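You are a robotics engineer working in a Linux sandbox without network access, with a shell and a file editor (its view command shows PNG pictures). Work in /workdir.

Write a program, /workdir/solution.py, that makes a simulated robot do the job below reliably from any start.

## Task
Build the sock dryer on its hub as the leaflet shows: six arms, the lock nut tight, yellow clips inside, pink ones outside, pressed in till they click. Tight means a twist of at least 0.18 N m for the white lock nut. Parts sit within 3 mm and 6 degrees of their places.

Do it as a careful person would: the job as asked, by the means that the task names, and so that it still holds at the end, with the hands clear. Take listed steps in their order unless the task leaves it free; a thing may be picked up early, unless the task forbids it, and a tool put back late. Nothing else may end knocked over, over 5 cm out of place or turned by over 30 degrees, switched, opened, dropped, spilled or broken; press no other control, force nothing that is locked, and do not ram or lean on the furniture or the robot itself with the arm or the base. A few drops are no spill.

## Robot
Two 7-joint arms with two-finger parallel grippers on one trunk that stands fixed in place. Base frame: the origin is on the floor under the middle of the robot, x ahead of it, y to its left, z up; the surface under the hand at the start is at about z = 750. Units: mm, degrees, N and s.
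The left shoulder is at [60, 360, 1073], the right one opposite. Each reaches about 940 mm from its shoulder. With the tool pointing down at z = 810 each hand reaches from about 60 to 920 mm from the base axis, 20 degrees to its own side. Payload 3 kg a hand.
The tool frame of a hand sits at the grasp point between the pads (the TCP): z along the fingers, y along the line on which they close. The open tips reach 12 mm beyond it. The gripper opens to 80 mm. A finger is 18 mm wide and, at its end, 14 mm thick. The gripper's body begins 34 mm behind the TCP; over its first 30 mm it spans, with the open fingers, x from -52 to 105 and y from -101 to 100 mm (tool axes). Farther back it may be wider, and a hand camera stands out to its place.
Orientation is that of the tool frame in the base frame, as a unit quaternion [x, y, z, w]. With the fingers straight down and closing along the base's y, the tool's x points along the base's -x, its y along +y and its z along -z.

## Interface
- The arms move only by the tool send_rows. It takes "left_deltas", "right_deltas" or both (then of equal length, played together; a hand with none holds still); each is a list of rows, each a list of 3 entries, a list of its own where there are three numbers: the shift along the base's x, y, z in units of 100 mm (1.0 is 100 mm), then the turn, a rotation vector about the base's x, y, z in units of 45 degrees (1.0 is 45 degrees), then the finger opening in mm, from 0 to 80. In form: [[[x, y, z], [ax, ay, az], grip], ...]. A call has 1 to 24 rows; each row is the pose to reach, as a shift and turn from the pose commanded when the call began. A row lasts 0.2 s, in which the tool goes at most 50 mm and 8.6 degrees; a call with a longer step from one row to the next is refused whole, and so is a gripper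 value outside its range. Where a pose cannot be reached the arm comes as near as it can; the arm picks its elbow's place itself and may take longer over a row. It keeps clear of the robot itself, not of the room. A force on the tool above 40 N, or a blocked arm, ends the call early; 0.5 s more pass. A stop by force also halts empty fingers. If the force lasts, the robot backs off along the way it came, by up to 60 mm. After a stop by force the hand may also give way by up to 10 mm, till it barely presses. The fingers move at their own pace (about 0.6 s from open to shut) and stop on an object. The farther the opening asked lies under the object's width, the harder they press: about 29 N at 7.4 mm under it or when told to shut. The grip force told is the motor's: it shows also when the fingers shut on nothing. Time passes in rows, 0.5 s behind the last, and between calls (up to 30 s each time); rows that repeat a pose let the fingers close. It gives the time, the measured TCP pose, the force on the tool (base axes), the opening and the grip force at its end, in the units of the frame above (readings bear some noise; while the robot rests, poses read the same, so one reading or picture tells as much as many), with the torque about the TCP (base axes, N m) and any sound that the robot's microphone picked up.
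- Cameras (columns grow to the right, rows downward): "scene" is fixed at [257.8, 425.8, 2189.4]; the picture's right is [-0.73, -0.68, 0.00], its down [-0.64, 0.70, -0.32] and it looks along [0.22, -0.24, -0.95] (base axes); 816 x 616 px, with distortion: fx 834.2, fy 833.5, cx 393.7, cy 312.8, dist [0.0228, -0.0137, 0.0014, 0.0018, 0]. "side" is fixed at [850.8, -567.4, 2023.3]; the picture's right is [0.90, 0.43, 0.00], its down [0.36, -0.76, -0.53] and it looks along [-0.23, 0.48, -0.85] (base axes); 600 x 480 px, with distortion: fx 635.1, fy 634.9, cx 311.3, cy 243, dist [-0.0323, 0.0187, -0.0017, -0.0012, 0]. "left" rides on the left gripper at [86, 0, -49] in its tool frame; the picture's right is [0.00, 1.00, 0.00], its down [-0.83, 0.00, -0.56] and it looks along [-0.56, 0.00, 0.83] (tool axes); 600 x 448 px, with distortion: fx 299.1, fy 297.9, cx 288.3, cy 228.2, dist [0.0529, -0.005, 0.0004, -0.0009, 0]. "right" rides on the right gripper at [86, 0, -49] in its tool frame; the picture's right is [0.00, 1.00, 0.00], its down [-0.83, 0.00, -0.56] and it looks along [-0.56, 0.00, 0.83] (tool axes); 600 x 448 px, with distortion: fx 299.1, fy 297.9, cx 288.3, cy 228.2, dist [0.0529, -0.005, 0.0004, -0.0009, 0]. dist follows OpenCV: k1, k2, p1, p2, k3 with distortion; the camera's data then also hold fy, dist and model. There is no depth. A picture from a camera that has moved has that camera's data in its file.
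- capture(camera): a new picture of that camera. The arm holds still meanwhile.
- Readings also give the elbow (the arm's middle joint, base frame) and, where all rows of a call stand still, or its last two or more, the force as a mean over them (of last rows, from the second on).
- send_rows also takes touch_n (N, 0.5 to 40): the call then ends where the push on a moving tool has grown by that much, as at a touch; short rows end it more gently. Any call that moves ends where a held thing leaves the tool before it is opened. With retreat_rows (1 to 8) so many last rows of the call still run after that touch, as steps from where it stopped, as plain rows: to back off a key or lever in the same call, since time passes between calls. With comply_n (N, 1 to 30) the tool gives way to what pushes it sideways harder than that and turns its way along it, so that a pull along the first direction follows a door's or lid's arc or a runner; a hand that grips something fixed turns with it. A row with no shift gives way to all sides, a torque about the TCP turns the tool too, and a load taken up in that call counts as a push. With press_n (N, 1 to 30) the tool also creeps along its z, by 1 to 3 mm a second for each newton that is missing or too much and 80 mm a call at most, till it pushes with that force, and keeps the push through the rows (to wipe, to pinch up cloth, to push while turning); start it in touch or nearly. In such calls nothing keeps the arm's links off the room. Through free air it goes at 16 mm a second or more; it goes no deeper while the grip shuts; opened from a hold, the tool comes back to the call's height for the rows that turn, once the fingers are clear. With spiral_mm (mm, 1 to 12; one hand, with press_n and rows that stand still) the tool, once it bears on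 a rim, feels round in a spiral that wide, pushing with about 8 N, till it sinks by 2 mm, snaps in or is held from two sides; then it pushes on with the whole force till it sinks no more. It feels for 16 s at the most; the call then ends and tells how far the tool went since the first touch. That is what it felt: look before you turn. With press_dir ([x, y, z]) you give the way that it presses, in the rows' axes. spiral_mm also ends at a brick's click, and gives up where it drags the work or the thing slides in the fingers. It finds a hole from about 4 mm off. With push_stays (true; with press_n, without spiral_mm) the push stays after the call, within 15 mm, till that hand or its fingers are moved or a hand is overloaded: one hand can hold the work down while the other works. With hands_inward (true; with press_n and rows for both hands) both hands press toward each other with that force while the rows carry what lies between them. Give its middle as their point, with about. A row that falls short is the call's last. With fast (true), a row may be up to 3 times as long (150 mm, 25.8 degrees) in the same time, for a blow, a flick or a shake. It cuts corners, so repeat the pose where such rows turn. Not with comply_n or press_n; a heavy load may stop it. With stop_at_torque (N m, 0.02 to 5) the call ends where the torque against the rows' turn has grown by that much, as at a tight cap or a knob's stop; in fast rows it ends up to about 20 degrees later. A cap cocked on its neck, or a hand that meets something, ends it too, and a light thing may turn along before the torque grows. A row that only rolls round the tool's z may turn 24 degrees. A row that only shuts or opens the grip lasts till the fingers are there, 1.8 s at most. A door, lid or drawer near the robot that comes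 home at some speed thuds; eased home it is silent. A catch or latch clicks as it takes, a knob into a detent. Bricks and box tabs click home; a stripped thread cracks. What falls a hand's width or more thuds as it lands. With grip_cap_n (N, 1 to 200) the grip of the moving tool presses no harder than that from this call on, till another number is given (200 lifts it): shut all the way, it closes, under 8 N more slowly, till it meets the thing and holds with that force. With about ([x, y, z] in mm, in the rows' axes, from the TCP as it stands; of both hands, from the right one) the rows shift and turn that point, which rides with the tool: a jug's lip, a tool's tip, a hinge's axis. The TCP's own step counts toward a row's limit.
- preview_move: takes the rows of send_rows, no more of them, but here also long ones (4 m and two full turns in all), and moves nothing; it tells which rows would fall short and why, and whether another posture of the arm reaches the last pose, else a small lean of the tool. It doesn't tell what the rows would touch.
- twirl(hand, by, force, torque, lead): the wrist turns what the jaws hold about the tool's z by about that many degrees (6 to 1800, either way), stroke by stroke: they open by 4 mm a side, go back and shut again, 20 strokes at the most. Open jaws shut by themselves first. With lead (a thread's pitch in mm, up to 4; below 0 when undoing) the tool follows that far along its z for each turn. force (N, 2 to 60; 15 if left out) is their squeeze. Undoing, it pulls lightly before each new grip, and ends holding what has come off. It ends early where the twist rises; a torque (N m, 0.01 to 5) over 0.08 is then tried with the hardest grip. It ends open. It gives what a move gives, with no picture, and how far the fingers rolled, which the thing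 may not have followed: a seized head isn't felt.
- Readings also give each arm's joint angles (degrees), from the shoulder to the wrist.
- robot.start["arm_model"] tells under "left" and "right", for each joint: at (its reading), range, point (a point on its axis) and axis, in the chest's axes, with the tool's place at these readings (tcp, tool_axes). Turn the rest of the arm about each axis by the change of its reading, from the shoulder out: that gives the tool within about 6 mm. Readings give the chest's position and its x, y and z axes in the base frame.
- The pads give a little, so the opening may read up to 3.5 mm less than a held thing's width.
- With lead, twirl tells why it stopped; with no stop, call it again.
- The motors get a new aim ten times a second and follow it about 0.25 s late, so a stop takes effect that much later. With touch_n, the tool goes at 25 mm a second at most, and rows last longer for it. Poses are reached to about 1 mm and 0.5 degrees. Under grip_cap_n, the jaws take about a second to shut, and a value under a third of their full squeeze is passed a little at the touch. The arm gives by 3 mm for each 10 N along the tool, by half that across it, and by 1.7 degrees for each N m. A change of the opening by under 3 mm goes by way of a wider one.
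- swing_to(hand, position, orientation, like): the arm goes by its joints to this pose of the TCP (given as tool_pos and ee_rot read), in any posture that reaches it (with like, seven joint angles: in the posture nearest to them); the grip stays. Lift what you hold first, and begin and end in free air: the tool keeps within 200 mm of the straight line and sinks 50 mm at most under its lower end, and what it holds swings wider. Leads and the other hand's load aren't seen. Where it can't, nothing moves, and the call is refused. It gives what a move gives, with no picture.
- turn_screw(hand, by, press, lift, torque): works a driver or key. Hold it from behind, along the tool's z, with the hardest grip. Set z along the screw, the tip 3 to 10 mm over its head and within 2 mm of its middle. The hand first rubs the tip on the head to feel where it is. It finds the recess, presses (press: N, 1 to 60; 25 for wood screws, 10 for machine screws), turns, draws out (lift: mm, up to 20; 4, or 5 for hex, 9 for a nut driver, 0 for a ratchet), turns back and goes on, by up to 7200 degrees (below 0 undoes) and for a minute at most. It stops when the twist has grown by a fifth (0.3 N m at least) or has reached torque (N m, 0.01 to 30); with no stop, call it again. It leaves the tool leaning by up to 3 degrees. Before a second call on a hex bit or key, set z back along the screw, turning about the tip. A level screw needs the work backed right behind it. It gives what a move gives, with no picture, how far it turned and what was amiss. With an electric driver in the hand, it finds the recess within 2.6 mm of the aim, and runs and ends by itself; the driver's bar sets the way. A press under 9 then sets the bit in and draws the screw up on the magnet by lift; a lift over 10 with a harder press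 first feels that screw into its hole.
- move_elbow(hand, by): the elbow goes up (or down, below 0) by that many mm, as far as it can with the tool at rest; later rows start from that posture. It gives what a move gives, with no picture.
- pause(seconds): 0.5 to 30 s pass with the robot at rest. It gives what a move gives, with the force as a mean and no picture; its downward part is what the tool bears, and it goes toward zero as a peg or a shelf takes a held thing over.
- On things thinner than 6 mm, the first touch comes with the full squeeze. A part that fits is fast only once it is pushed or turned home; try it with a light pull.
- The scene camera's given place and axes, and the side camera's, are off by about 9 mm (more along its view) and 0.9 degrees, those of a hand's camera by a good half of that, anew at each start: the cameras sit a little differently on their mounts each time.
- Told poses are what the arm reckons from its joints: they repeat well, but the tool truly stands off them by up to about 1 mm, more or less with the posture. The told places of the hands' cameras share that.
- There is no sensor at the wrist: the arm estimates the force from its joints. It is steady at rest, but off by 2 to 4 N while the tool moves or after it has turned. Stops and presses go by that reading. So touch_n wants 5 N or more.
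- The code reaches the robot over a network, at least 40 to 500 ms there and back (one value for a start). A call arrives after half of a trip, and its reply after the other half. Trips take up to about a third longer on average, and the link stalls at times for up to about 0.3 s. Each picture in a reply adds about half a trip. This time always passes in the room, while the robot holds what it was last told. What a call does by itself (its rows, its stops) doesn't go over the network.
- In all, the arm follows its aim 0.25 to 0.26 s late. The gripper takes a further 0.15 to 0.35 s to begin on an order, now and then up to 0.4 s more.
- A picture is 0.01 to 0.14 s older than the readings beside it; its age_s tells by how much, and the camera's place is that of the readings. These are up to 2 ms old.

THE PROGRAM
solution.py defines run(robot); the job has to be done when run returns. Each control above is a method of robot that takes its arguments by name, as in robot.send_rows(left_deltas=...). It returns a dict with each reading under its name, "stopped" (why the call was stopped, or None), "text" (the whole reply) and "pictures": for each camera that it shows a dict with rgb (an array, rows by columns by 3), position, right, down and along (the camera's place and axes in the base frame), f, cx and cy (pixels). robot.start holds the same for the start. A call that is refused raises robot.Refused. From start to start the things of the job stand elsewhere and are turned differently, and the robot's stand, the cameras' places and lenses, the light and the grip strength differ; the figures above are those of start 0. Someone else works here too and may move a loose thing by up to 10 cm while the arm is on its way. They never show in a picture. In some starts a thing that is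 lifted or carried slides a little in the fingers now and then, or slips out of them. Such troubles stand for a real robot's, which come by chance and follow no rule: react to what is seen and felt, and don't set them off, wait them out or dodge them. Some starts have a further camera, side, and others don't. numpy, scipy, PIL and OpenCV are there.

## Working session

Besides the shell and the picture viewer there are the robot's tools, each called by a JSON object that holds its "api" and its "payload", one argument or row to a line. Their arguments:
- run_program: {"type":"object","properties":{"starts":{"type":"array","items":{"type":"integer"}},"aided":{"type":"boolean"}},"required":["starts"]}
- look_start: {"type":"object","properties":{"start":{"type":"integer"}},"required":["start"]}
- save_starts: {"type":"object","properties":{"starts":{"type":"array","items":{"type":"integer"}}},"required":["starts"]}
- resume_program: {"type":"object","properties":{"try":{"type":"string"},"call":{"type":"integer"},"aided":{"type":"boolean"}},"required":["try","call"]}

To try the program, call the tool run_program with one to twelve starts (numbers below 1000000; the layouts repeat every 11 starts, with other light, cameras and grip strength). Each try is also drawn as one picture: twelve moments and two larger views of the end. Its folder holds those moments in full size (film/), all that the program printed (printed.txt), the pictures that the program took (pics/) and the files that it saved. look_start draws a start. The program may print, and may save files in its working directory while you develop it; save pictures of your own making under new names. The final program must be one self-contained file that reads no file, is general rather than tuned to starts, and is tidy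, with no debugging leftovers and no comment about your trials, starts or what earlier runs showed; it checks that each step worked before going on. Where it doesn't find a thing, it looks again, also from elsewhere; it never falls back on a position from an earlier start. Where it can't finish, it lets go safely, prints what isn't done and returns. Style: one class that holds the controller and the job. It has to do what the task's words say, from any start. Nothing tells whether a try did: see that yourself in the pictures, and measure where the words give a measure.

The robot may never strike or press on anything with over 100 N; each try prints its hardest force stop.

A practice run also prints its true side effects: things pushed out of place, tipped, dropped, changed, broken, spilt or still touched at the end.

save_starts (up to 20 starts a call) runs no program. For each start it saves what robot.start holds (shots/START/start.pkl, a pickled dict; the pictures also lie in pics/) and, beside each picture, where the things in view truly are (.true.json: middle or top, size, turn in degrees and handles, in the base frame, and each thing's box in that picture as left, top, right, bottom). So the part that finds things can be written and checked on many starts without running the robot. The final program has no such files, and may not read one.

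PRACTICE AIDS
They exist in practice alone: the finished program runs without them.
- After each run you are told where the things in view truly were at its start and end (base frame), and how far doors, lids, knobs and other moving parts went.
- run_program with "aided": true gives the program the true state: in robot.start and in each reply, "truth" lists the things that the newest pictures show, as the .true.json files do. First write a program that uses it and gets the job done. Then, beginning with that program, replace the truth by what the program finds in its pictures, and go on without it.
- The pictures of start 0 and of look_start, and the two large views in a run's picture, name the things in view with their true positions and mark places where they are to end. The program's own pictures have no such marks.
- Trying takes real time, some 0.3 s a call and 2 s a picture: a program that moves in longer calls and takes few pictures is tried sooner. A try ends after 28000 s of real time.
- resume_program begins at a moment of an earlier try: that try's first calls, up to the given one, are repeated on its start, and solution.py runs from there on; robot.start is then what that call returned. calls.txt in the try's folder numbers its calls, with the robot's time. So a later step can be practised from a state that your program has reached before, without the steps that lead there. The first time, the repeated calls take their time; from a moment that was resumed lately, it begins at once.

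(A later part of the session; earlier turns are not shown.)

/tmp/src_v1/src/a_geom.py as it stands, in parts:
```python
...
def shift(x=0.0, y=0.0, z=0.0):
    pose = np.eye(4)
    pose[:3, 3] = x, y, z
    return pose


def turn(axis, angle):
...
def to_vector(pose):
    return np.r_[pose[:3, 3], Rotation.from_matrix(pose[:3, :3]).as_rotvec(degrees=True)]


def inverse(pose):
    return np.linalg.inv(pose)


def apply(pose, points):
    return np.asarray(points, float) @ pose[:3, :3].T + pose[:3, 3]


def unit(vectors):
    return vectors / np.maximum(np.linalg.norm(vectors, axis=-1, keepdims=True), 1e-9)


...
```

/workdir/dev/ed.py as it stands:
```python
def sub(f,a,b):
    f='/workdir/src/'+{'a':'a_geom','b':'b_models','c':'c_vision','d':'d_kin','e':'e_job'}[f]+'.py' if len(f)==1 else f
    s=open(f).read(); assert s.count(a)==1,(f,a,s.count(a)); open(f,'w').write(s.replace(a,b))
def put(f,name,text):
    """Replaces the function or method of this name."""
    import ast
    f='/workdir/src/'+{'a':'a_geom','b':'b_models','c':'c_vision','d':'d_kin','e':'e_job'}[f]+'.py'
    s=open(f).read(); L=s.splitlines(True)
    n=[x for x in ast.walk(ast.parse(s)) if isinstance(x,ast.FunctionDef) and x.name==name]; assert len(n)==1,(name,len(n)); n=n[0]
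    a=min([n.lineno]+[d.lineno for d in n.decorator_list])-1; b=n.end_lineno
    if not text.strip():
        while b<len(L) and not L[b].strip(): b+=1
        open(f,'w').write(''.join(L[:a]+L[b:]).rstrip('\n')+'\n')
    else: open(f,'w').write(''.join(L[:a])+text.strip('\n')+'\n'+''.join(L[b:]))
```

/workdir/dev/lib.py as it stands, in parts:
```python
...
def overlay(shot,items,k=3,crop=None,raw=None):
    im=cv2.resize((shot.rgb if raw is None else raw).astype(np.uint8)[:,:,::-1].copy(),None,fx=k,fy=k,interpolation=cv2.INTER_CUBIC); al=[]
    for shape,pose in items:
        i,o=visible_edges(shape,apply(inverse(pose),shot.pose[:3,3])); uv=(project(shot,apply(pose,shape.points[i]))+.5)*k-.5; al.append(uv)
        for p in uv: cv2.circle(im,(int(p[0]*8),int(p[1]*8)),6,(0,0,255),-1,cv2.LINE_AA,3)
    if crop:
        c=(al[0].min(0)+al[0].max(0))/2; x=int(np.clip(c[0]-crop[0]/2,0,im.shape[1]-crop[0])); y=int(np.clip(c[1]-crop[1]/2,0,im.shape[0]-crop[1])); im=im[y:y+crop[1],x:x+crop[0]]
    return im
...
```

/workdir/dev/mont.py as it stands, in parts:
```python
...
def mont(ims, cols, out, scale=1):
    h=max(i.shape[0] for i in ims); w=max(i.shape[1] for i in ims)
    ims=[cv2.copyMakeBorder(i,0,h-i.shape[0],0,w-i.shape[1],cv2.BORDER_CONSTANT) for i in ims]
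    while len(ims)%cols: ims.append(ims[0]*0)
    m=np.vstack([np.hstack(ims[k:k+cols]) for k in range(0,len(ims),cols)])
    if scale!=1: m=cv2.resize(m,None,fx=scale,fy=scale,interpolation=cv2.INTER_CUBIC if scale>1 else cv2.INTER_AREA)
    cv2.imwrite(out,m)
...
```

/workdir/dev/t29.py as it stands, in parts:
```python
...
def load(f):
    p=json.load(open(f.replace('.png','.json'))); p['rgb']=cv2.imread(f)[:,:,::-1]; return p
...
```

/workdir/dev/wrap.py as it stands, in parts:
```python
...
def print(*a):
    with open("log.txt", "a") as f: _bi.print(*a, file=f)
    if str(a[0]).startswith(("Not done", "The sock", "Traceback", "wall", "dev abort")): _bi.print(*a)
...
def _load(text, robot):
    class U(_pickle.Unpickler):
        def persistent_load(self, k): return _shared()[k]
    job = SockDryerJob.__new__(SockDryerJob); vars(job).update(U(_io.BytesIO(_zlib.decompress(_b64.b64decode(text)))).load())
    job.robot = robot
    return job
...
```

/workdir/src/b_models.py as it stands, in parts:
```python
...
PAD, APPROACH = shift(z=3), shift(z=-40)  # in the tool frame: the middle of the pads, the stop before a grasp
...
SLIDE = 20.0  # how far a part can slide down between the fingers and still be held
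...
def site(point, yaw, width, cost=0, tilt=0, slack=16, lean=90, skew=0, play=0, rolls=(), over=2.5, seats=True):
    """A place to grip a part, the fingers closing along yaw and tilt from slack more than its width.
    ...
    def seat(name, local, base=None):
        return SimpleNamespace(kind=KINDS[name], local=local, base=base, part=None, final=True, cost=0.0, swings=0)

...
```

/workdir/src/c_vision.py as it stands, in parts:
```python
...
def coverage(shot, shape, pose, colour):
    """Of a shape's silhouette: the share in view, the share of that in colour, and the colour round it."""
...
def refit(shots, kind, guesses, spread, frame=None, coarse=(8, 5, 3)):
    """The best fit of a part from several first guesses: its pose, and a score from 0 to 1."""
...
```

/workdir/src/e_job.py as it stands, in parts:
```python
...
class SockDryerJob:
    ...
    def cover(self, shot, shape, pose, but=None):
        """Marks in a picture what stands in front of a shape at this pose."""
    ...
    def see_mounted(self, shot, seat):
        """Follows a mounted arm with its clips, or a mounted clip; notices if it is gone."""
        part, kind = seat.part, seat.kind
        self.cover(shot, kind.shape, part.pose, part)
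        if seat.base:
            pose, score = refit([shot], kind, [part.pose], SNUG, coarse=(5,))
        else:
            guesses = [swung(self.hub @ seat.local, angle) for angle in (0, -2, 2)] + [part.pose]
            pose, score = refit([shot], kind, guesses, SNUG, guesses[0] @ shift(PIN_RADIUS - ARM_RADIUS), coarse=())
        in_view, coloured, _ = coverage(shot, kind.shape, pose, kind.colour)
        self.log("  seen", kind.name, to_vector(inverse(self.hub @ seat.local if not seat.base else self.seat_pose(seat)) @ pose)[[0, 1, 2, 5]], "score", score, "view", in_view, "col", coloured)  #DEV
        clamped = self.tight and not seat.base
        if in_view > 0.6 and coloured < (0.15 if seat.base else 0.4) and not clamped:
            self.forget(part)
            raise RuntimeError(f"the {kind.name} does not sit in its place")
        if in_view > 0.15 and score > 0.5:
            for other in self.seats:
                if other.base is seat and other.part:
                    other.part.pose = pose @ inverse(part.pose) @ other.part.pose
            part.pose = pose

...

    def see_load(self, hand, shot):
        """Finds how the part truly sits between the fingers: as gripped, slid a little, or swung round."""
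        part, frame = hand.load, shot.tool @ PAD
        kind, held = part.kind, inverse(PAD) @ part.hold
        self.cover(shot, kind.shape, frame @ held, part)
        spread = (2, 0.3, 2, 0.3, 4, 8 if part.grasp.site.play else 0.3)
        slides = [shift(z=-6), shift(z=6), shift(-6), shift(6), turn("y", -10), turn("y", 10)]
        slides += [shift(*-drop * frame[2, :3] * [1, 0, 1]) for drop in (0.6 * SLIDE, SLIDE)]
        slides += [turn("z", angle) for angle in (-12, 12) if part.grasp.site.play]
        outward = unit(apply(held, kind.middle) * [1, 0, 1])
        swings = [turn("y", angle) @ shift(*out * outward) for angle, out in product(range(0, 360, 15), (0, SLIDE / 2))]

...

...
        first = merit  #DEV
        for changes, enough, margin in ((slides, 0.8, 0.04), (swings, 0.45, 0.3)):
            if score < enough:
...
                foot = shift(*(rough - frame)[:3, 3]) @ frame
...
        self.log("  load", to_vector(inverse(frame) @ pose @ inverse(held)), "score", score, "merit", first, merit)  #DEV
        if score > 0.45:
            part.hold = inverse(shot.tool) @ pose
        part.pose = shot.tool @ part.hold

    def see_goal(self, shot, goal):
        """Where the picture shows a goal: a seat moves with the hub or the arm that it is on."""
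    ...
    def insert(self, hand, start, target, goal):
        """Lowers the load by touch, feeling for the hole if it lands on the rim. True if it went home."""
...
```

```bash
cd /workdir && python3 - <<'E'
import sys; sys.path.insert(0,'dev')
from ed import *
put('e','see_load','''
    def see_load(self, hand, shot):
        """Finds how the part truly sits between the fingers: as gripped, slid a little, or swung round."""
        part, frame = hand.load, shot.tool @ PAD
        kind, held = part.kind, inverse(PAD) @ part.hold
        self.cover(shot, kind.shape, frame @ held, part)
        spread = (2, 0.3, 2, 0.3, 4, 8 if part.grasp.site.play else 0.3)
        slides = [shift(z=-6), shift(z=6), shift(-6), shift(6), turn("y", -10), turn("y", 10)]
        slides += [shift(*-drop * frame[2, :3] * [1, 0, 1]) for drop in (0.6 * SLIDE, SLIDE)]
        slides += [turn("z", angle) for angle in (-12, 12) if part.grasp.site.play]
        outward = unit(apply(held, kind.middle) * [1, 0, 1])
        swings = [turn("y", angle) @ shift(*out * outward) for angle, out in product(range(0, 360, 15), (0, SLIDE / 2))]

        def best(guesses, coarse=()):
            fits = [refit([shot], kind, [guess], spread, frame, coarse) for guess in guesses]
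            merits = [score - coverage(shot, kind.shape, pose, kind.colour)[2] for pose, score in fits]
            return max(merits), *fits[np.argmax(merits)]

        merit, pose, score = best([frame @ held])
        first = merit  #DEV
        for changes, enough, margin in ((slides, 0.8, 0.04), (swings, 0.45, 0.3)):
            if score < enough:
                rough = best([frame @ change @ held for change in changes], (16, 8, 4))[1]
                foot = shift(*(rough - frame)[:3, 3]) @ frame
                found = best([foot @ turn("y", angle) @ inverse(foot) @ rough for angle in (-4, 0, 4)])
                if changes is swings: self.log("  SWUNG?", to_vector(inverse(frame) @ found[1] @ inverse(held)), found[0], found[2], "against", merit, score)  #DEV
                if found[0] > merit + margin:
                    merit, pose, score = found
        self.log("  load", to_vector(inverse(frame) @ pose @ inverse(held)), "score", score, "merit", first, merit)  #DEV
        if score > 0.45:
            part.hold = inverse(shot.tool) @ pose
        part.pose = shot.tool @ part.hold
''')
E
grep -n "^def unit" -A4 src/a_geom.py
cat > dev/t37.py <<'E'
exec(open('/workdir/dev/lib.py').read())
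class Rob: count=0
ims=[]
for run,c,state,name,shot in pickle.load(open('dev/loads.pk','rb')):
    rob=Rob(); rob.count=c; job=_load(state,rob); hand=job.hands[name=='right']
    print(run,hand.load.kind.name); t=time.time(); job.see_load(hand,shot); 
    if run.endswith('84'): print('   time',time.time()-t); ims.append(overlay(shot,[(hand.load.kind.shape,hand.load.pose)],1.5))
mont(ims,2,'v/a.png',1)
E
python3 dev/t37.py
```

```text
53:def unit(vectors):
54-    return vectors / np.maximum(np.linalg.norm(vectors, axis=-1, keepdims=True), 1e-9)
55-
56-
57-def wrap(angle, period=360.0):
runs/038_start1057 yellow clip
[159]   load [-1.43 -0.04  0.92 -0.15  0.97  0.15] score 0.5 merit 0.49 0.49
runs/038_start1057 yellow clip
[161]   load [-0.67 -0.01  0.44 -0.05  0.35 -0.  ] score 0.49 merit 0.48 0.48
runs/038_start1066 lock nut
[132]   SWUNG? [ -0.41  -0.06 -10.85   0.   179.2   -0.02] 0.55 0.55 against 0.21 0.24
[132]   load [ -0.41  -0.06 -10.85   0.   179.2   -0.02] score 0.55 merit 0.21 0.55
runs/038_start1108 arm
[135]   load [-0.73  0.06  0.14 -0.03 -0.79 -0.02] score 0.49 merit 0.39 0.39
runs/038_start78 arm
[97]   load [-0.04  0.16  0.58 -0.03 -0.72  0.26] score 0.51 merit 0.48 0.48
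runs/039_start82 lock nut
[134]   SWUNG? [  9.29  -0.15  -7.52   0.01 118.3   -0.08] -0.02 0.39 against -0.06 0.36
[134]   load [-0.5  -0.4   1.73  0.27 -0.74 -0.12] score 0.36 merit -0.13 -0.06
runs/039_start82 lock nut
[136]   SWUNG? [-2.08  0.23  1.4  -0.02 48.43  0.03] -0.08 0.27 against 0.04 0.38
[136]   load [-2.26 -0.94  3.42  0.69  1.99 -0.37] score 0.38 merit -0.04 0.04
runs/039_start82 pink clip
[285]   SWUNG? [-1.95  0.25  0.85 -0.24  1.92  0.32] 0.46 0.47 against 0.43 0.44
[285]   load [-0.3   0.16  0.3  -0.21  0.11  0.11] score 0.44 merit 0.43 0.43
runs/039_start82 pink clip
[287]   SWUNG? [-0.99  0.24  0.36 -0.36  1.51  0.14] 0.42 0.43 against 0.4 0.41
[287]   load [-0.22  0.15  0.34 -0.27  0.3   0.07] score 0.41 merit 0.4 0.4
runs/039_start82 pink clip
[297]   load [-1.48  0.22  0.87  0.12  1.15  0.44] score 0.51 merit 0.51 0.51
runs/039_start82 pink clip
[299]   load [-0.91  0.07  0.36  0.02  1.28  0.27] score 0.51 merit 0.51 0.51
runs/039_start82 pink clip
[310]   load [-1.22  0.31  3.84 -0.33  0.85 -0.07] score 0.5 merit 0.24 0.47
runs/039_start82 pink clip
[312]   load [-0.02  0.02  0.01  0.1   0.1  -0.05] score 0.5 merit 0.46 0.46
runs/039_start84 arm
[51]   SWUNG? [  5.93   0.26   8.92  -0.29 125.44  -0.26] 0.81 0.81 against 0.05 0.27
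[51]   load [  5.93   0.26   8.92  -0.29 125.44  -0.26] score 0.81 merit -0.36 0.81
   time 1.2220306396484375
runs/039_start84 arm
[53]   SWUNG? [  7.72   0.35   9.1   -0.43 137.63  -0.18] 0.83 0.83 against -0.2 0.16
[53]   load [  7.72   0.35   9.1   -0.43 137.63  -0.18] score 0.83 merit -0.37 0.83
   time 1.013115644454956
runs/039_start86 arm
[110]   load [-0.73  0.25 -0.46 -0.03 -0.59  0.53] score 0.51 merit 0.47 0.51
runs/039_start88 arm
[48]   load [ 0.38  0.1  -0.46 -0.06 -0.57  0.37] score 0.51 merit 0.46 0.51
runs/039_start88 arm
[85]   SWUNG? [-4.43 -0.04  0.16  0.02  1.05 -0.23] 0.29 0.29 against 0.29 0.29
[85]   load [-4.5  -0.03  0.59  0.1   1.66 -0.26] score 0.29 merit 0.17 0.29
runs/039_start88 arm
[87]   load [-3.97 -0.11  8.25  0.08  6.73  0.36] score 0.46 merit 0.37 0.46
runs/039_start88 arm
[89]   SWUNG? [-0.65  0.2   1.83 -0.12  2.7  -0.47] 0.42 0.42 against 0.44 0.44
[89]   load [-0.98  0.19  1.61 -0.12  1.21 -0.47] score 0.44 merit 0.35 0.44
runs/039_start88 arm
[91]   SWUNG? [-0.52  0.23  1.9  -0.04  2.63 -0.49] 0.46 0.46 against 0.41 0.41
[91]   load [-0.3  -0.    0.26  0.11 -0.03 -0.05] score 0.41 merit 0.41 0.41
runs/039_start88 yellow clip
[226]   SWUNG? [ 0.14 -0.11  2.19  0.28  9.01 -0.12] 0.28 0.28 against 0.26 0.26
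[226]   load [ 0.14 -0.06  0.48  0.2  -0.02 -0.34] score 0.26 merit 0.26 0.26
runs/039_start90 arm
[111]   SWUNG? [-2.35  0.47  1.74  0.04  0.88 -0.23] 0.17 0.17 against 0.15 0.15
[111]   load [-2.    0.37  1.07 -0.04  0.24 -0.12] score 0.15 merit 0.15 0.15
runs/039_start90 arm
[113]   SWUNG? [-2.31  0.46  1.63 -0.    0.71 -0.19] 0.41 0.41 against 0.41 0.41
[113]   load [-2.52  0.39  1.44 -0.    0.25 -0.13] score 0.41 merit 0.41 0.41
runs/039_start91 yellow clip
[209]   load [-0.89  0.03  0.64 -0.26  0.97  0.  ] score 0.51 merit 0.51 0.51
```

```bash
cd /workdir && python3 - <<'E'
import sys; sys.path.insert(0,'dev')
from ed import *
sub('e','(swings, 0.45, 0.3))','(swings, 0.45, 0.5))')
sub('e','''        clamped = self.tight and not seat.base
        if in_view > 0.6 and coloured < (0.15 if seat.base else 0.4) and not clamped:
''','''        gone = coloured < 0.15 if seat.base else coloured < 0.8 and score < 0.4 and not self.tight
        if in_view > 0.6 and gone:
''')
E
grep -n "def see_mounted" -A20 src/e_job.py | cut -c1-130; awk '{print $1}' runs/039_start84/states.txt | head -12 | tr '\n' ' '; sed -n '/^\[79 /,/^\[96 /p' runs/039_start88/log.txt | cut -c1-150
```

```text
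689:    def see_mounted(self, shot, seat):
690-        """Follows a mounted arm with its clips, or a mounted clip; notices if it is gone."""
691-        part, kind = seat.part, seat.kind
692-        self.cover(shot, kind.shape, part.pose, part)
693-        if seat.base:
694-            pose, score = refit([shot], kind, [part.pose], SNUG, coarse=(5,))
695-        else:
696-            guesses = [swung(self.hub @ seat.local, angle) for angle in (0, -2, 2)] + [part.pose]
697-            pose, score = refit([shot], kind, guesses, SNUG, guesses[0] @ shift(PIN_RADIUS - ARM_RADIUS), coarse=())
698-        in_view, coloured, _ = coverage(shot, kind.shape, pose, kind.colour)
699-        self.log("  seen", kind.name, to_vector(inverse(self.hub @ seat.local if not seat.base else self.seat_pose(seat)) @ po
700-        gone = coloured < 0.15 if seat.base else coloured < 0.8 and score < 0.4 and not self.tight
701-        if in_view > 0.6 and gone:
702-            self.forget(part)
703-            raise RuntimeError(f"the {kind.name} does not sit in its place")
704-        if in_view > 0.15 and score > 0.5:
705-            for other in self.seats:
706-                if other.base is seat and other.part:
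707-                    other.part.pose = pose @ inverse(part.pose) @ other.part.pose
708-            part.pose = pose
709-
0 32 45 57 69 81 93 106 108 131 138 144 [79 187s]   seen arm [-0.12 -1.34  0.   -1.52] score 0.86 view 1.0 col 0.96
[79 187s] PICK arm left [829. 518. 750.   0.  -0.   7.] site (-24, 0, 11.7) [0. 1. 0.] lean 0 twist 0 cost 0
[81 193s]   hover [-0.08  0.5   0.    0.   -0.    0.12] d 142.36 known True
[82 197s]   grip 13.2 39.9 [ 0.  -1.2 -1.5] [-0.34  0.51 -0.31 -0.23 -0.01  0.22]
[83 199s]   to seat [745. 142.] cost 2
[85 202s]   load [-4.5  -0.03  0.59  0.1   1.66 -0.26] score 0.29 merit 0.17 0.29
[85 202s]   hub [ 0.12 -0.27  0.03] score 0.64 view 0.72
[87 204s]   load [-3.97 -0.11  8.25  0.08  6.73  0.36] score 0.46 merit 0.37 0.46
[87 204s]   hub [ 0.33 -0.38  0.05] score 0.62 view 0.67
Planning anew: the arm sits in the fingers otherwise than planned.
[87 204s]   to seat [745. 142.] cost 9
[89 207s]   load [-0.98  0.19  1.61 -0.12  1.21 -0.47] score 0.44 merit 0.35 0.44
[89 207s]   hub [ 0.11 -0.55 -0.01] score 0.65 view 0.71
[91 209s]   load [-0.3  -0.    0.26  0.11 -0.03 -0.05] score 0.41 merit 0.41 0.45
[91 209s]   hub [-0.02 -0.37  0.1 ] score 0.58 view 0.67
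[92 213s]   insert [ 0.65 -0.39  0.6 ] F [-1.5 -0.1  8.1] 
[95 216s]   seen arm [-0.22 -1.89  0.   -1.1 ] score 0.88 view 0.98 col 0.96
[95 216s] PICK arm left [ 815.  316.  750.   -0.   -0. -136.] site (-24, 0, 11.7) [0. 1. 0.] lean 0 twist 0 cost 3
[97 220s]   hover [-0.31 -0.04  0.    0.    0.    0.04] d 111.38 known True
[98 224s]   grip 13.2 39.7 [-0.3 -1.   1.8] [-0.13  0.29  0.59 -0.21 -0.09  0.3 ]
[99 226s]   to seat [597. 144.] cost 4
[101 230s]   load [-0.4   0.06 -0.26  0.04  0.04 -0.18] score 0.65 merit 0.65 0.69
[101 230s]   hub [-0.17 -0.24  0.13] score 0.83 view 0.08
[103 232s]   load [ 0.    0.07 -0.16  0.05  0.17 -0.05] score 0.75 merit 0.74 0.78
[103 232s]   hub [ 0.01 -0.39  0.95] score 0.88 view 0.04
[104 236s]   insert [ 0.57 -0.06 -0.26] F [-5.   2.6  6.4] 
[107 239s]   seen arm [-0.59 -1.07 -0.   -1.11] score 0.86 view 1.0 col 0.97
[107 239s] PICK arm left [839. 180. 750.   0.  -0. -88.] site (-50, 0, 11.7) [0. 1. 0.] lean 44 twist 0 cost 101
[109 255s]   hover [ 0.07 -0.3   0.07 -0.05  0.    0.06] d 139.28 known True
[110 259s]   grip 13.6 39.6 [-0.6 -0.6 -0.5] [ 0.13  0.37  0.09  0.   -0.05  0.01]
[111 261s]   to REST [610.  -3.] cost 179
[114 271s]   load [ 0.05  0.06  0.05  0.13  0.13 -0.12] score 0.73 merit 0.55 0.59
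[116 273s]   load [ 0.06  0.02 -0.01  0.01 -0.05  0.01] score 0.75 merit 0.73 0.77
[117 277s]   insert [ 0.15 -0.4  -0.53] F [-2.8  2.4  3.2] 
[119 280s] PICK arm left [610.  -3. 828.   0.   0.  60.] site (-24, 0, 11.7) [0. 1. 0.] lean 12 twist 0 cost 13
[121 284s]    again yellow clip [ 546. -173.  766.   -0.   -0.  -22.] score 0.54 view 1.0 col 0.72 d 284 moved [0.76 0.43]
[121 284s]   hover [-0.68  0.74  0.14 -0.    0.   -0.  ] d 109.1 known True
[122 288s]   grip 13.2 40.3 [-0.4  0.9 -1.5] [-0.83 -0.48  0.58  0.11 -0.13 -0.15]
[123 290s]   to seat [671. 185.] cost 14
[125 292s]   load [ 0.99  0.12 -0.73  0.05  0.03  0.27] score 0.72 merit 0.28 0.7
[125 292s]   hub [-0.04 -0.57 -0.36] score 0.79 view 0.04
[127 295s]   load [ 0.01  0.01  0.   -0.02  0.03 -0.04] score 0.72 merit 0.71 0.75
[127 295s]   hub [-0.15 -0.8   0.17] score 0.74 view 0.05
[128 299s]   insert [ 0.55  0.13 -0.4 ] F [-1.6  1.7  4. ] 
[131 302s]   seen arm [ 0.04 -1.65 -0.   -0.97] score 0.88 view 0.87 col 0.96
[133 305s]   hub [-0.12 -0.36 -0.57] score 0.75 view 0.5
[133 305s]   yaw -0.7
[133 305s]   seen arm [ 0.38 -0.53 -0.   -0.59] score 0.75 view 1.0 col 0.95
[133 305s]   seen arm [ 0.23 -0.56 -0.    0.03] score 0.79 view 0.94 col 0.95
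[133 305s]   seen arm [-0.4   0.03 -0.   -0.21] score 0.77 view 0.94 col 0.9
[133 305s]   seen arm [-0.39 -0.25  0.   -0.47] score 0.71 view 0.94 col 0.93
[133 305s]   seen arm [-0.28 -0.    0.   -0.47] score 0.75 view 0.93 col 0.94
[133 305s]   seen arm [-0.26 -0.    0.   -0.46] score 0.82 view 0.94 col 0.93
[133 305s] PICK lock nut right [864. -95. 750.  -0.  -0.   0.] site (0, 0, 15) [0. 1. 0.] lean 24 twist 0 cost 55
[137 323s]   hover [-0.12  0.34 -0.05  0.    0.   -0.  ] d 135.59 known True
[138 328s]   grip 35.2 40.3 [ 0.9  0.  -0.4] [-0.7  -0.36  0.02 -0.17  0.01 -0.19]
[139 329s]   to REST [730.  -3.] cost 137
[141 332s]   load [-0.49 -0.08 -0.26  0.14  3.03  0.03] score 0.69 merit 0.62 0.69
[143 334s]   load [-0.06  0.03 -0.02 -0.06  0.23 -0.03] score 0.68 merit 0.68 0.72
[144 337s]   insert [-0.06  0.24  0.69] F [-1.4  4.   0.1] 
[146 340s] PICK lock nut right [730.  -3. 828.   0.   0.   0.] site (0, 0, 15) [0.3 1.  0. ] lean 0 twist 0 cost 21
[149 348s]   hover [-0.98  0.78  0.    0.    0.   -0.  ] d 131.09 known True
[150 353s]   grip 34.8 39.6 [-1.2  1.   0.5] [ 0.53 -0.16  0.18  0.01  0.11 -0.19]
[151 354s]   to seat [670. 100.] cost 21
[153 356s]   load [-1.25  0.05  0.41  0.07  1.1  -0.01] score 0.76 merit 0.16 0.25
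[153 356s]   hub [-0.06 -0.44 -0.73] score 0.8 view 0.41
[155 358s]   load [ 0.15 -0.06 -0.11 -0.01  0.18  0.01] score 0.76 merit 0.24 0.28
[155 358s]   hub [ 0.   -0.32 -0.68] score 0.82 view 0.22
    [156] send_rows: stopped in row 12 (right hand): the force on the tool changed by as much as was asked | 
[156 362s]   insert [ 0.44 -0.38 -0.96] F [ 3.  -3.7  1.6] 
    [157] twirl:  | fingers rolled: 720.0 | strokes: 5
[157 419s]   twirl [669.5   99.3  875.72] 53.9 [-0.7  0.   1. ] [41.6 51.5 -6.5 69.3  4.6 58.2 51.1] 
[158 419s]   nut [-0.38 -0.37 25.17 -0.63 -0.5   0.  ] score 0.75
    [160] twirl:  | fingers rolled: 720.0 | strokes: 5
[160 478s]   twirl [670.3  100.8  866.12] 53.2 [ 2.2 -0.4 -2. ] [38.1 53.2 -1.5 67.2  1.5 59.3 51.5] 
[161 478s]   nut [-0.26  0.57 21.38  0.97  0.33  0.  ] score 0.7
    [163] twirl:  | fingers rolled: 720.0 | strokes: 5
[163 537s]   twirl [670.5  100.2  861.42] 54.6 [-1.3  0.   0.1] [36.9 53.6 -0.2 67.2  1.2 59.  52.1] 
[164 537s]   nut [ 0.6  -0.22 15.69 -0.33 -0.57  0.  ] score 0.74
    [166] twirl: the twist at the wrist rose to the torque asked for | fingers rolled: 116.0 | strokes: 3
[166 567s]   twirl [669.9  100.4  860.62] 55.0 [0.9 2.5 0.2] [ 29.7  54.6  11.4  66.4 -10.6  60.2 -13.3] 
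[167 567s]   nut [ 0.16  0.39 15.65 -0.33  0.08 -0.  ] score 0.68
[170 573s]   hub [0.42 0.08 0.65] score 0.74 view 0.28
[170 573s]   yaw 1.1
[170 573s]   seen arm [-0.3   0.21 -0.    0.21] score 0.69 view 0.87 col 0.93
[170 573s]   seen arm [-0.19  0.54 -0.    0.61] score 0.73 view 0.84 col 0.94
[170 573s]   seen arm [-0.2   0.93 -0.    0.94] score 0.83 view 0.86 col 0.96
[170 573s]   seen arm [ 0.03  0.76 -0.    0.64] score 0.81 view 0.84 col 0.9
[170 573s]   seen arm [-0.02  0.76 -0.    0.52] score 0.69 view 0.85 col 0.92
[170 573s]   seen arm [ 0.06  0.05 -0.   -0.17] score 0.93 view 0.89 col 0.98
[170 573s]   world [3.1  3.4  4.   3.88 4.18 2.92] own [ 0.4   1.1   1.78  1.34  1.24 -0.1 ]
[170 573s] PICK yellow clip right [ 592. -179.  766.   -0.   -0.  -20.] site (0, 0, 38) [0. 1. 0.] lean 12 twist 0 cost 19
[173 582s]   hover [ 0.53  0.91 -0.11 -0.24 -0.   -1.13] d 133.22 known True
[174 587s]   grip 11.7 40.4 [-1.5  0.2 -3.9] [ 0.37 -0.46  0.11  0.1   0.11 -0.04]
Planning anew: the yellow clip slipped out of the right hand.
[177 590s] look [ 587. -176.  750.] [0, 0, 1, 0]
[184 608s] EXAMINED yellow clip [ 623. -187.  762.] [ 601.4  -179.89  783.71   13.92  124.15  -11.42] score 0.73 0.73
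[184 608s] PICK yellow clip right [ 601. -180.  784.   14.  124.  -11.] site (0, 0, 38) [0. 1. 0.] lean 12 twist 0 cost 27
[187 626s]    again yellow clip [ 581. -267.  766.   -0.    0.    3.] score 0.54 view 0.61 col 0.83 d 127 moved [1.02 0.71]
[187 626s]   hover [-0.38 -0.26 -0.07 -0.05  0.01  0.24] d 117.73 known True
[188 630s]   grip 11.7 40.0 [ 0.5 -0.1 -1.4] [ 0.29 -0.09 -0.96  0.06  0.01  0.24]
[189 632s] LAY DOWN yellow clip [854. -98. 797.] -64.79
[196 654s] look [864. -95. 750.] [0, 0, 1, 0]
[202 666s] EXAMINED yellow clip [869. -92. 762.] [ 895.01  -85.4   762.81  129.13   17.49 -109.77] score 0.71 0.71
[202 666s] PICK yellow clip right [ 895.  -85.  763.  129.   17. -110.] site (0, 0, 30) [0. 1. 0.] lean 24 twist 0 cost 76
[204 678s]   hover [ 0.03 -0.22  0.01 -0.04  0.    0.08] d 130.5 known True
[205 683s]   grip 11.4 39.8 [1.9 1.  0.2] [-0.63 -0.22 -0.07 -0.23 -0.    0.2 ]
[206 684s] LAY DOWN yellow clip [860. -94. 797.] -40.12
[212 699s] look [864. -95. 750.] [0, 0, 1, 0]
[219 717s] EXAMINED yellow clip [864. -94. 762.] [ 890.04 -101.69  762.91 -129.42   16.74  109.77] score 0.7 0.7
[219 717s] PICK yellow clip right [ 890. -102.  763. -129.   17.  110.] site (0, 0, 14) [0. 1. 0.] lean 24 twist 10 cost 62
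[221 729s]   hover [-0.06 -0.12 -0.02  0.   -0.   -0.01] d 135.93 known True
[222 733s]   grip 11.0 40.0 [-0.1  0.4 -1.4] [ 0.13  0.24 -0.02  0.09 -0.1   0.01]
[223 735s] HAND OVER yellow clip to left site (0, 0, 43) [0. 1. 0.] lean 0 cost 49 174 [-0.26  0.55 -0.79] [ 0.26 -0.55 -0.79]
[224 742s] elbow right [[29.0, 3.0, 0.0, 127.0, 46.0, 57.0, -114.0], [-55.0, 33.0, 89.0, 130.0, 6.0, 44.0, -87.0]] [-83.54 142.18  48.74]
[226 743s]   load [ 0.14 -0.06  0.48  0.2  -0.02 -0.34] score 0.26 merit 0.26 0.3
[230 754s]   grip 11.7 40.1 [ 0.5  0.  -0.9] [-0.4   0.18 -0.79  0.17  0.06  0.36]
[232 757s]   to seat [668. 186.] cost 174
[233 763s] elbow right [[-25.0, -59.0, 0.0, 142.0, 0.0, 97.0, -25.0], [-73.0, -67.0, 22.0, 140.0, 21.0, 104.0, -58.0]] [-157.2  -161.98   42.39]
[236 767s]   load [-1.25  0.1   1.42 -0.17  0.54  0.  ] score 0.83 merit 0.65 0.82
[236 767s]   seen arm [-0.87  0.88 -0.    0.61] score 0.93 view 0.78 col 0.96
[238 769s]   load [ 0.03  0.   -0.    0.03  0.03 -0.03] score 0.84 merit 0.82 0.82
[238 769s]   seen arm [-0.9   0.86 -0.    0.61] score 0.91 view 0.73 col 0.96
    [239] send_rows:  | heard: snap
[239 772s]   insert [ 0.28  0.17 -0.4 ] F [-3.7 -1.2  7.1] snap
[242 776s]   seen yellow clip [ 0.19 -0.19  0.    0.72] score 0.89 view 1.0 col 0.96
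[242 776s] PICK yellow clip left [ 547. -173.  766.   -0.   -0.  -23.] site (0, 0, 38) [0. 1. 0.] lean 12 twist 0 cost 19
[244 782s]   hover [ 1.11 -0.23 -0.24 -0.3  -0.   -1.4 ] d 129.77 known True
[245 786s]   grip 11.9 39.7 [ 0.4 -0.7 -0.2] [-0.22  0.59 -0.67 -0.16  0.   -0.1 ]
[246 788s]   to seat [745.  60.] cost 20
[248 791s]   load [-0.98  0.03  1.7  -0.16  1.32 -0.15] score 0.78 merit 0.57 0.78
[248 791s]   seen arm [-0.13 -0.49 -0.   -0.22] score 0.87 view 0.6 col 0.97
[250 793s]   load [-0.08  0.03  0.04  0.    0.15 -0.14] score 0.78 merit 0.77 0.81
[250 793s]   seen arm [-0.49 -0.51 -0.   -0.19] score 0.87 view 0.48 col 0.96
    [251] send_rows:  | heard: snap
[251 797s]   insert [ 0.4  -0.04 -0.03] F [-2.9  2.1  6. ] snap
[254 800s]   seen yellow clip [ 0.31 -0.04  0.    1.93] score 0.82 view 1.0 col 0.92
[254 800s] PICK yellow clip left [ 587. -222.  766.   -0.   -0.   -8.] site (0, 0, 38) [0. 1. 0.] lean 12 twist 0 cost 21
[256 805s]   hover [ 0.  0. -0. -0.  0. -0.] d 96.9 known True
[257 810s]   grip 11.7 40.8 [0.3 1.  0. ] [ 0.04  0.01 -0.01  0.01  0.15 -0.07]
[258 811s]   to seat [596. 141.] cost 22
[260 814s]   load [ 0.    0.15  1.12  0.17  1.11 -0.06] score 0.81 merit 0.61 0.81
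[260 814s]   seen arm [-0.11  1.27  0.    0.81] score 0.92 view 0.84 col 0.97
[262 816s]   load [ 0.41  0.   -0.19 -0.03 -0.51 -0.  ] score 0.83 merit 0.78 0.78
[262 816s]   seen arm [-0.13  0.99  0.    0.83] score 0.88 view 0.76 col 0.97
    [263] send_rows:  | heard: snap
[263 820s]   insert [0.17 0.09 0.02] F [-0.5 -0.4  8.1] snap
[266 824s]   seen yellow clip [  -0.4     0.39    0.   -179.91] score 0.82 view 1.0 col 0.93
[266 824s] PICK yellow clip left [ 540. -216.  766.   -0.   -0.  -11.] site (0, 0, 38) [0. 1. 0.] lean 12 twist 0 cost 26
[268 829s]   hover [-0.09 -0.09  0.02 -0.07 -0.   -0.34] d 130.41 known True
[269 833s]   grip 11.7 39.9 [ 1.5 -0.1  1.9] [-0.36  0.02  0.38  0.15  0.22  0.05]
[270 834s]   to seat [743. 145.] cost 26
[271 838s] elbow left [[19.0, 35.0, -0.0, 93.0, -13.0, 45.0, 59.0], [58.0, 47.0, -48.0, 92.0, 32.0, 49.0, 34.0]] [ 40.12 113.98  36.46]
[273 840s]   load [-0.79  0.1   0.28  0.04  0.28  0.01] score 0.79 merit 0.79 0.83
[273 840s]   seen arm [-0.75  0.37 -0.    0.2 ] score 0.9 view 0.64 col 0.98
[275 842s]   load [-0.01  0.03  0.01  0.05  0.02 -0.03] score 0.78 merit 0.78 0.82
[275 842s]   seen arm [-0.8   0.21 -0.    0.16] score 0.88 view 0.45 col 0.97
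    [276] send_rows:  | heard: snap
[276 846s]   insert [ 0.11  0.47 -0.1 ] F [1.1 0.  4.9] snap
[279 850s]   seen yellow clip [ 0.49 -0.06  0.   -0.17] score 0.82 view 1.0 col 0.91
[279 850s] PICK yellow clip right [ 579. -266.  766.   -0.   -0.    2.] site (0, 0, 38) [0. 1. 0.] lean 0 twist 0 cost 20
[280 855s] elbow left [[-26.0, -59.0, -0.0, 142.0, -0.0, 97.0, -25.0], [20.0, -67.0, -22.0, 140.0, -20.0, 104.0, 6.0]] [  28.87 -217.51   40.86]
[283 861s]   hover [-1.14 -1.3   0.   -0.   -0.   -2.63] d 134.21 known True
[284 865s]   grip 11.9 39.8 [-1.3  0.4  1.3] [ 0.3  -0.04 -0.72 -0.11 -0.   -0.39]
[285 866s]   to seat [598.  56.] cost 20
[287 869s]   load [-1.58  0.03  1.61 -0.07  0.32  0.08] score 0.74 merit 0.53 0.69
[287 869s]   seen arm [-0.01  0.74  0.    0.62] score 0.89 view 0.78 col 0.96
[289 871s]   load [-0.07  0.02  0.04  0.01  0.06  0.02] score 0.75 merit 0.7 0.74
[289 871s]   seen arm [-0.09  0.61  0.    0.63] score 0.88 view 0.73 col 0.95
    [290] send_rows:  | heard: snap
[290 875s]   insert [ 0.58  0.22 -0.01] F [-0.8 -3.3  1.3] snap
[293 878s]   seen yellow clip [  0.2    0.08  -0.   179.36] score 0.82 view 1.0 col 0.91
[293 878s] PICK yellow clip right [ 535. -262.  766.   -0.   -0.    2.] site (0, 0, 38) [0. 1. 0.] lean 0 twist 0 cost 12
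[295 883s]   hover [-0.25 -0.01  0.    0.   -0.    2.49] d 134.12 known True
[296 887s]   grip 11.9 40.3 [-0.9  1.1  1.7] [-0.   -0.46 -0.22  0.11 -0.11  0.45]
[297 888s]   to seat [673.  16.] cost 14
[298 893s] elbow right [[32.0, 39.0, 0.0, 84.0, 0.0, 57.0, -60.0], [-5.0, 52.0, 52.0, 82.0, -43.0, 66.0, -38.0]] [-61.43  98.67  40.21]
[300 894s]   load [-0.43 -0.06  0.57  0.17 -0.2  -0.03] score 0.79 merit 0.73 0.77
[300 894s]   seen arm [ 0.07  0.21 -0.    0.56] score 0.88 view 0.78 col 0.95
[302 896s]   load [-0.09 -0.    0.04  0.05  0.03  0.03] score 0.75 merit 0.69 0.73
[302 896s]   seen arm [-0.02  0.39  0.    0.57] score 0.86 view 0.73 col 0.94
    [303] send_rows:  | heard: snap
[303 900s]   insert [0.22 0.05 0.51] F [-5.4 -6.1  2.6] snap
[306 903s]   seen yellow clip [  -0.3    0.1    0.  -179. ] score 0.81 view 1.0 col 0.92
[308 907s]   hub [ 0.32 -0.07  1.24] score 0.78 view 0.22
[308 907s]   yaw 1.12
[308 907s]   seen arm [-0.28  0.06 -0.    0.18] score 0.64 view 0.66 col 0.9
[308 907s]   seen arm [-0.21  0.45 -0.    0.65] score 0.71 view 0.63 col 0.92
[308 907s]   seen arm [-0.24  1.02 -0.    1.05] score 0.82 view 0.57 col 0.93
[308 907s]   seen arm [-0.03  0.96 -0.    0.72] score 0.79 view 0.63 col 0.87
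[308 907s]   seen arm [ 0.17  0.98 -0.    0.64] score 0.7 view 0.68 col 0.91
[308 907s]   seen arm [ 0.2   0.03 -0.   -0.16] score 0.9 view 0.68 col 0.98
[308 907s]   seen yellow clip [0.09 0.17 0.   1.18] score 0.74 view 1.0 col 0.89
[308 907s]   seen yellow clip [ 0.08 -0.01  0.    3.36] score 0.71 view 1.0 col 0.87
[308 907s]   seen yellow clip [   0.      0.13    0.   -179.69] score 0.84 view 1.0 col 0.84
[308 907s]   seen yellow clip [  0.25  -0.04  -0.   175.66] score 0.7 view 1.0 col 0.83
[308 907s]   seen yellow clip [  0.13  -0.15   0.   179.84] score 0.65 view 1.0 col 0.78
[308 907s]   seen yellow clip [-0.06 -0.07  0.    0.74] score 0.64 view 1.0 col 0.71
[308 907s]   world [2.84 3.41 4.42 4.36 4.56 2.82] own [ 0.23  1.04  1.98  1.61  1.56 -0.11]
[308 907s] PICK pink clip right [ 775. -110.  766.   -0.   -0.   -7.] site (0, 0, 38) [0. 1. 0.] lean 24 twist 0 cost 34
[310 913s]   hover [ 0.07  0.33  0.03  0.12  0.   -0.26] d 138.46 known True
[311 917s]   grip 11.7 39.8 [-2.4  0.   0.7] [ 0.41 -0.37 -0.36 -0.17  0.06  0.39]
[312 919s]   to seat [791.  35.] cost 40
[314 921s]   load [-0.53 -0.06  0.24  0.04  0.28  0.04] score 0.89 merit 0.89 0.89
[314 921s]   seen arm [-0.14 -0.16  0.   -0.17] score 0.9 view 0.34 col 0.93
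[316 923s]   load [-0.15 -0.    0.1  -0.01  0.06  0.02] score 0.88 merit 0.88 0.88
[316 923s]   seen arm [-0.18 -0.11  0.   -0.11] score 0.85 view 0.27 col 0.91
    [317] send_rows:  | heard: snap
[317 926s]   insert [-0.01  0.13  0.11] F [ 1.6 -4.1  4.2] snap
[320 930s]   seen pink clip [-0.22  0.15  0.    0.68] score 0.91 view 1.0 col 0.98
[320 930s] PICK pink clip right [780. -66. 766.   0.  -0. -17.] site (0, 0, 38) [0.7 0.7 0. ] lean 0 twist 0 cost 51
[322 936s]   hover [0.04 0.2  0.   0.   0.   0.32] d 134.02 known True
[323 941s]   grip 16.9 40.0 [ 0.4  0.1 -1.2] [-0.44 -0.68  0.28  0.02  0.26  0.19]
[324 942s]   to seat [550. 165.] cost 52
[326 947s]   load [-0.12 -0.   -0.28  0.28 -0.25  0.32] score 0.63 merit 0.61 0.65
[326 947s]   seen arm [ 0.36  1.03 -0.    1.07] score 0.87 view 0.75 col 0.95
[328 949s]   load [-0.25  0.03  0.1   0.   -0.02  0.19] score 0.63 merit 0.61 0.65
[328 949s]   seen arm [ 0.42  0.86 -0.    1.06] score 0.85 view 0.72 col 0.96
    [329] send_rows:  | heard: snap
[329 953s]   insert [0.06 1.35 0.31] F [ 0.  -3.6 11.4] snap
[332 956s]   seen pink clip [  0.39  -0.87   0.   179.96] score 0.71 view 1.0 col 0.91
[332 956s] PICK pink clip right [734. -62. 766.   0.  -0. -20.] site (0, 0, 38) [0.7 0.7 0. ] lean 0 twist 0 cost 68
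[334 961s]   hover [-0.13 -0.27  0.    0.   -0.   -0.14] d 134.5 known True
[335 965s]   grip 16.9 39.7 [-2.2 -0.7  2.5] [-0.36 -0.44 -0.02  0.32  0.06  0.07]
[336 967s]   to seat [675. -36.] cost 70
[338 971s]   load [-0.92  0.02  0.08  0.03  0.34  0.13] score 0.65 merit 0.62 0.66
[338 971s]   seen arm [-0.25  0.06  0.    0.65] score 0.84 view 0.74 col 0.95
[340 973s]   load [-0.06  0.   -0.01 -0.05  0.19 -0.04] score 0.65 merit 0.63 0.67
[340 973s]   seen arm [-0.4  -0.18  0.    0.66] score 0.83 view 0.72 col 0.96
    [341] send_rows:  | heard: snap
[341 977s]   insert [ 0.82  0.56 -0.04] F [-1.6 -3.4  1.8] snap
[344 981s]   seen pink clip [-0.02  0.85  0.   -0.16] score 0.77 view 1.0 col 0.94
[344 981s] PICK pink clip right [ 770. -155.  766.   -0.   -0.    5.] site (0, 0, 38) [0. 1. 0.] lean 0 twist 0 cost 12
[346 985s]   hover [ 0.18  0.03  0.    0.   -0.    0.07] d 133.42 known True
[347 989s]   grip 11.9 40.2 [ 0.6  1.8 -1.2] [ 0.18  0.32 -0.02  0.12 -0.22 -0.1 ]
[348 991s]   to seat [554.  28.] cost 12
[350 995s]   load [-0.99  0.03  0.31 -0.06  0.54  0.02] score 0.8 merit 0.8 0.84
[350 995s]   seen arm [-0.    0.46 -0.    0.38] score 0.9 view 0.43 col 0.96
[352 997s]   load [ 0.14  0.02 -0.11  0.02 -0.23  0.  ] score 0.77 merit 0.77 0.81
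[352 997s]   seen arm [ 0.08  0.34 -0.    0.27] score 0.88 view 0.37 col 0.94
    [353] send_rows:  | heard: snap
[353 1000s]   insert [ 0.3   0.12 -0.07] F [-2.  -0.6  3.9] snap
[356 1004s]   seen pink clip [  -0.04   -0.07    0.   -179.46] score 0.82 view 1.0 col 0.96
[356 1004s] PICK pink clip left [ 725. -151.  766.   -0.   -0.    1.] site (0, 0, 38) [0. 1. 0.] lean 24 twist 0 cost 49
[360 1018s]   hover [-0.54 -0.37 -0.24 -0.03  0.    0.06] d 136.22 known True
[361 1023s]   grip 11.9 39.7 [-0.6 -1.2  0.3] [ 0.13  0.   -0.26  0.13 -0.1  -0.27]
[362 1024s]   to seat [787. 172.] cost 50
[364 1028s]   load [-0.87  0.07  0.81  0.14  0.32  0.01] score 0.85 merit 0.85 0.85
[364 1028s]   seen arm [-0.5   0.06 -0.    0.18] score 0.9 view 0.34 col 0.93
[366 1030s]   load [ 0.02  0.03 -0.01  0.07  0.01 -0.01] score 0.86 merit 0.86 0.86
[366 1030s]   seen arm [-0.44  0.03  0.    0.03] score 0.87 view 0.29 col 0.92
    [367] send_rows:  | heard: snap
[367 1033s]   insert [-0.01  0.22  0.11] F [0.4 1.6 6.2] snap
[370 1037s]   seen pink clip [-0.36 -0.46  0.    0.71] score 0.88 view 1.0 col 0.95
[370 1037s] PICK pink clip left [ 729. -106.  766.   -0.   -0.   -9.] site (0, 0, 38) [0. 1. 0.] lean 12 twist 0 cost 22
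[373 1045s]   hover [ 0.24  0.45 -0.05 -0.04 -0.   -0.18] d 130.98 known True
[374 1049s]   grip 11.7 40.5 [-0.7 -0.3 -0.1] [ 0.26 -0.14  0.76 -0.05 -0.21 -0.01]
[375 1051s]   to seat [666. 237.] cost 25
[377 1055s]   load [-0.25  0.12  3.94  0.11  0.79 -0.1 ] score 0.8 merit 0.38 0.8
[377 1055s]   seen arm [-0.34  0.24  0.    0.24] score 0.89 view 0.48 col 0.96
[379 1058s]   load [-0.02 -0.    0.01  0.01  0.03 -0.03] score 0.8 merit 0.8 0.84
[379 1058s]   seen arm [-0.53  0.18  0.    0.23] score 0.87 view 0.4 col 0.93
    [380] send_rows:  | heard: snap
[380 1061s]   insert [0.42 0.13 0.33] F [-4.7  2.8  4.8] snap
[383 1064s]   seen pink clip [   0.05   -0.66    0.   -179.25] score 0.79 view 1.0 col 0.95
[385 1068s]   hub [-0.02  0.46  0.86] score 0.8 view 0.22
[385 1068s]   yaw 0.46
[385 1068s]   seen arm [-0.39  0.45 -0.    0.12] score 0.71 view 0.43 col 0.91
[385 1068s]   seen arm [-0.17  0.69  0.    1.04] score 0.71 view 0.42 col 0.93
[385 1068s]   seen arm [-0.41  1.01 -0.    1.21] score 0.69 view 0.44 col 0.85
[385 1068s]   seen arm [-0.33  0.75 -0.    1.17] score 0.66 view 0.41 col 0.87
[385 1068s]   seen arm [ 0.09  1.   -0.    0.69] score 0.67 view 0.35 col 0.91
[385 1068s]   seen arm [0.21 0.43 0.   0.14] score 0.7 view 0.4 col 0.87
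[385 1068s]   seen yellow clip [ 0.24 -0.01  0.   -1.22] score 0.63 view 1.0 col 0.81
[385 1068s]   seen yellow clip [ 0.13 -0.1   0.    1.9 ] score 0.57 view 1.0 col 0.73
[385 1068s]   seen yellow clip [   0.2    -0.03    0.   -178.45] score 0.72 view 1.0 col 0.87
[385 1068s]   seen yellow clip [   0.42   -0.13   -0.   -178.53] score 0.67 view 1.0 col 0.83
[385 1068s]   seen yellow clip [  0.   -0.1   0.  178.4] score 0.69 view 1.0 col 0.86
[385 1068s]   seen yellow clip [-0.17  0.01  0.    0.05] score 0.78 view 1.0 col 0.89
[385 1068s]   seen pink clip [ 0.19  0.06  0.   -0.44] score 0.72 view 1.0 col 0.89
[385 1068s]   seen pink clip [   0.02   -0.47    0.   -178.7 ] score 0.68 view 1.0 col 0.88
[385 1068s]   seen pink clip [   0.28   -0.17    0.   -178.44] score 0.72 view 1.0 col 0.89
[385 1068s]   seen pink clip [  0.55  -0.48   0.   179.63] score 0.61 view 1.0 col 0.84
[385 1068s]   seen pink clip [ 0.13  0.48  0.   -0.3 ] score 0.63 view 1.0 col 0.85
[385 1068s]   seen pink clip [-0.13  0.05  0.   -1.02] score 0.74 view 1.0 col 0.91
[385 1068s] STRAIGHTEN [596. 142.] [ 0.39 -1.02  0.    0.   -0.   -1.21]
[387 1078s]   grip 11.9 39.9 [ 1.1 -1.   1. ] [ 0.27  0.03  0.59 -0.06  0.25  0.03]
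[391 1083s]   hub [ 0.01  0.16 -0.36] score 0.77 view 0.22
[391 1083s]   yaw -0.25
[391 1083s]   seen arm [-0.28  0.39 -0.    0.02] score 0.72 view 0.35 col 0.91
[391 1083s]   seen arm [-0.04  0.98 -0.    0.54] score 0.66 view 0.41 col 0.88
[391 1083s]   seen arm [ 0.28  0.98 -0.    1.11] score 0.89 view 0.44 col 0.96
[391 1083s]   seen arm [ 0.02  0.56 -0.    0.85] score 0.66 view 0.46 col 0.89
[391 1083s]   seen arm [-0.37  0.62 -0.    0.78] score 0.63 view 0.44 col 0.86
[391 1083s]   seen arm [ 0.16  0.23  0.   -0.02] score 0.76 view 0.36 col 0.91
[391 1083s]   seen yellow clip [-0.02  0.13  0.   -1.08] score 0.73 view 1.0 col 0.89
[391 1083s]   seen yellow clip [ 0.21 -0.34  0.    0.2 ] score 0.76 view 1.0 col 0.87
[391 1083s]   seen yellow clip [ -0.22  -0.02   0.   179.47] score 0.47 view 1.0 col 0.51
[391 1083s]   seen yellow clip [  0.21   0.14  -0.   179.84] score 0.72 view 1.0 col 0.82
[391 1083s]   seen yellow clip [   0.43   -0.03    0.   -179.24] score 0.7 view 1.0 col 0.89
[391 1083s]   seen yellow clip [-0.27  0.03  0.    1.16] score 0.88 view 1.0 col 0.94
[391 1083s]   seen pink clip [ 0.04  0.31  0.   -0.03] score 0.71 view 0.99 col 0.89
[391 1083s]   seen pink clip [   0.19   -0.08    0.   -179.23] score 0.75 view 1.0 col 0.9
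[391 1083s]   seen pink clip [  -0.11   -0.09    0.   -179.01] score 0.85 view 1.0 col 0.87
[391 1083s]   seen pink clip [  0.24  -0.12   0.   178.73] score 0.73 view 1.0 col 0.87
[391 1083s]   seen pink clip [ 0.52 -0.    0.   -0.63] score 0.71 view 0.99 col 0.88
[391 1083s]   seen pink clip [-0.2  -0.25  0.   -1.35] score 0.84 view 1.0 col 0.92
[391 1083s]   world [-0.04  0.95  1.31  0.58  0.67 -0.29] own [0.4  1.47 1.99 1.33 1.33 0.21]
The sock dryer is built.
wall 1575 cpu 118
```

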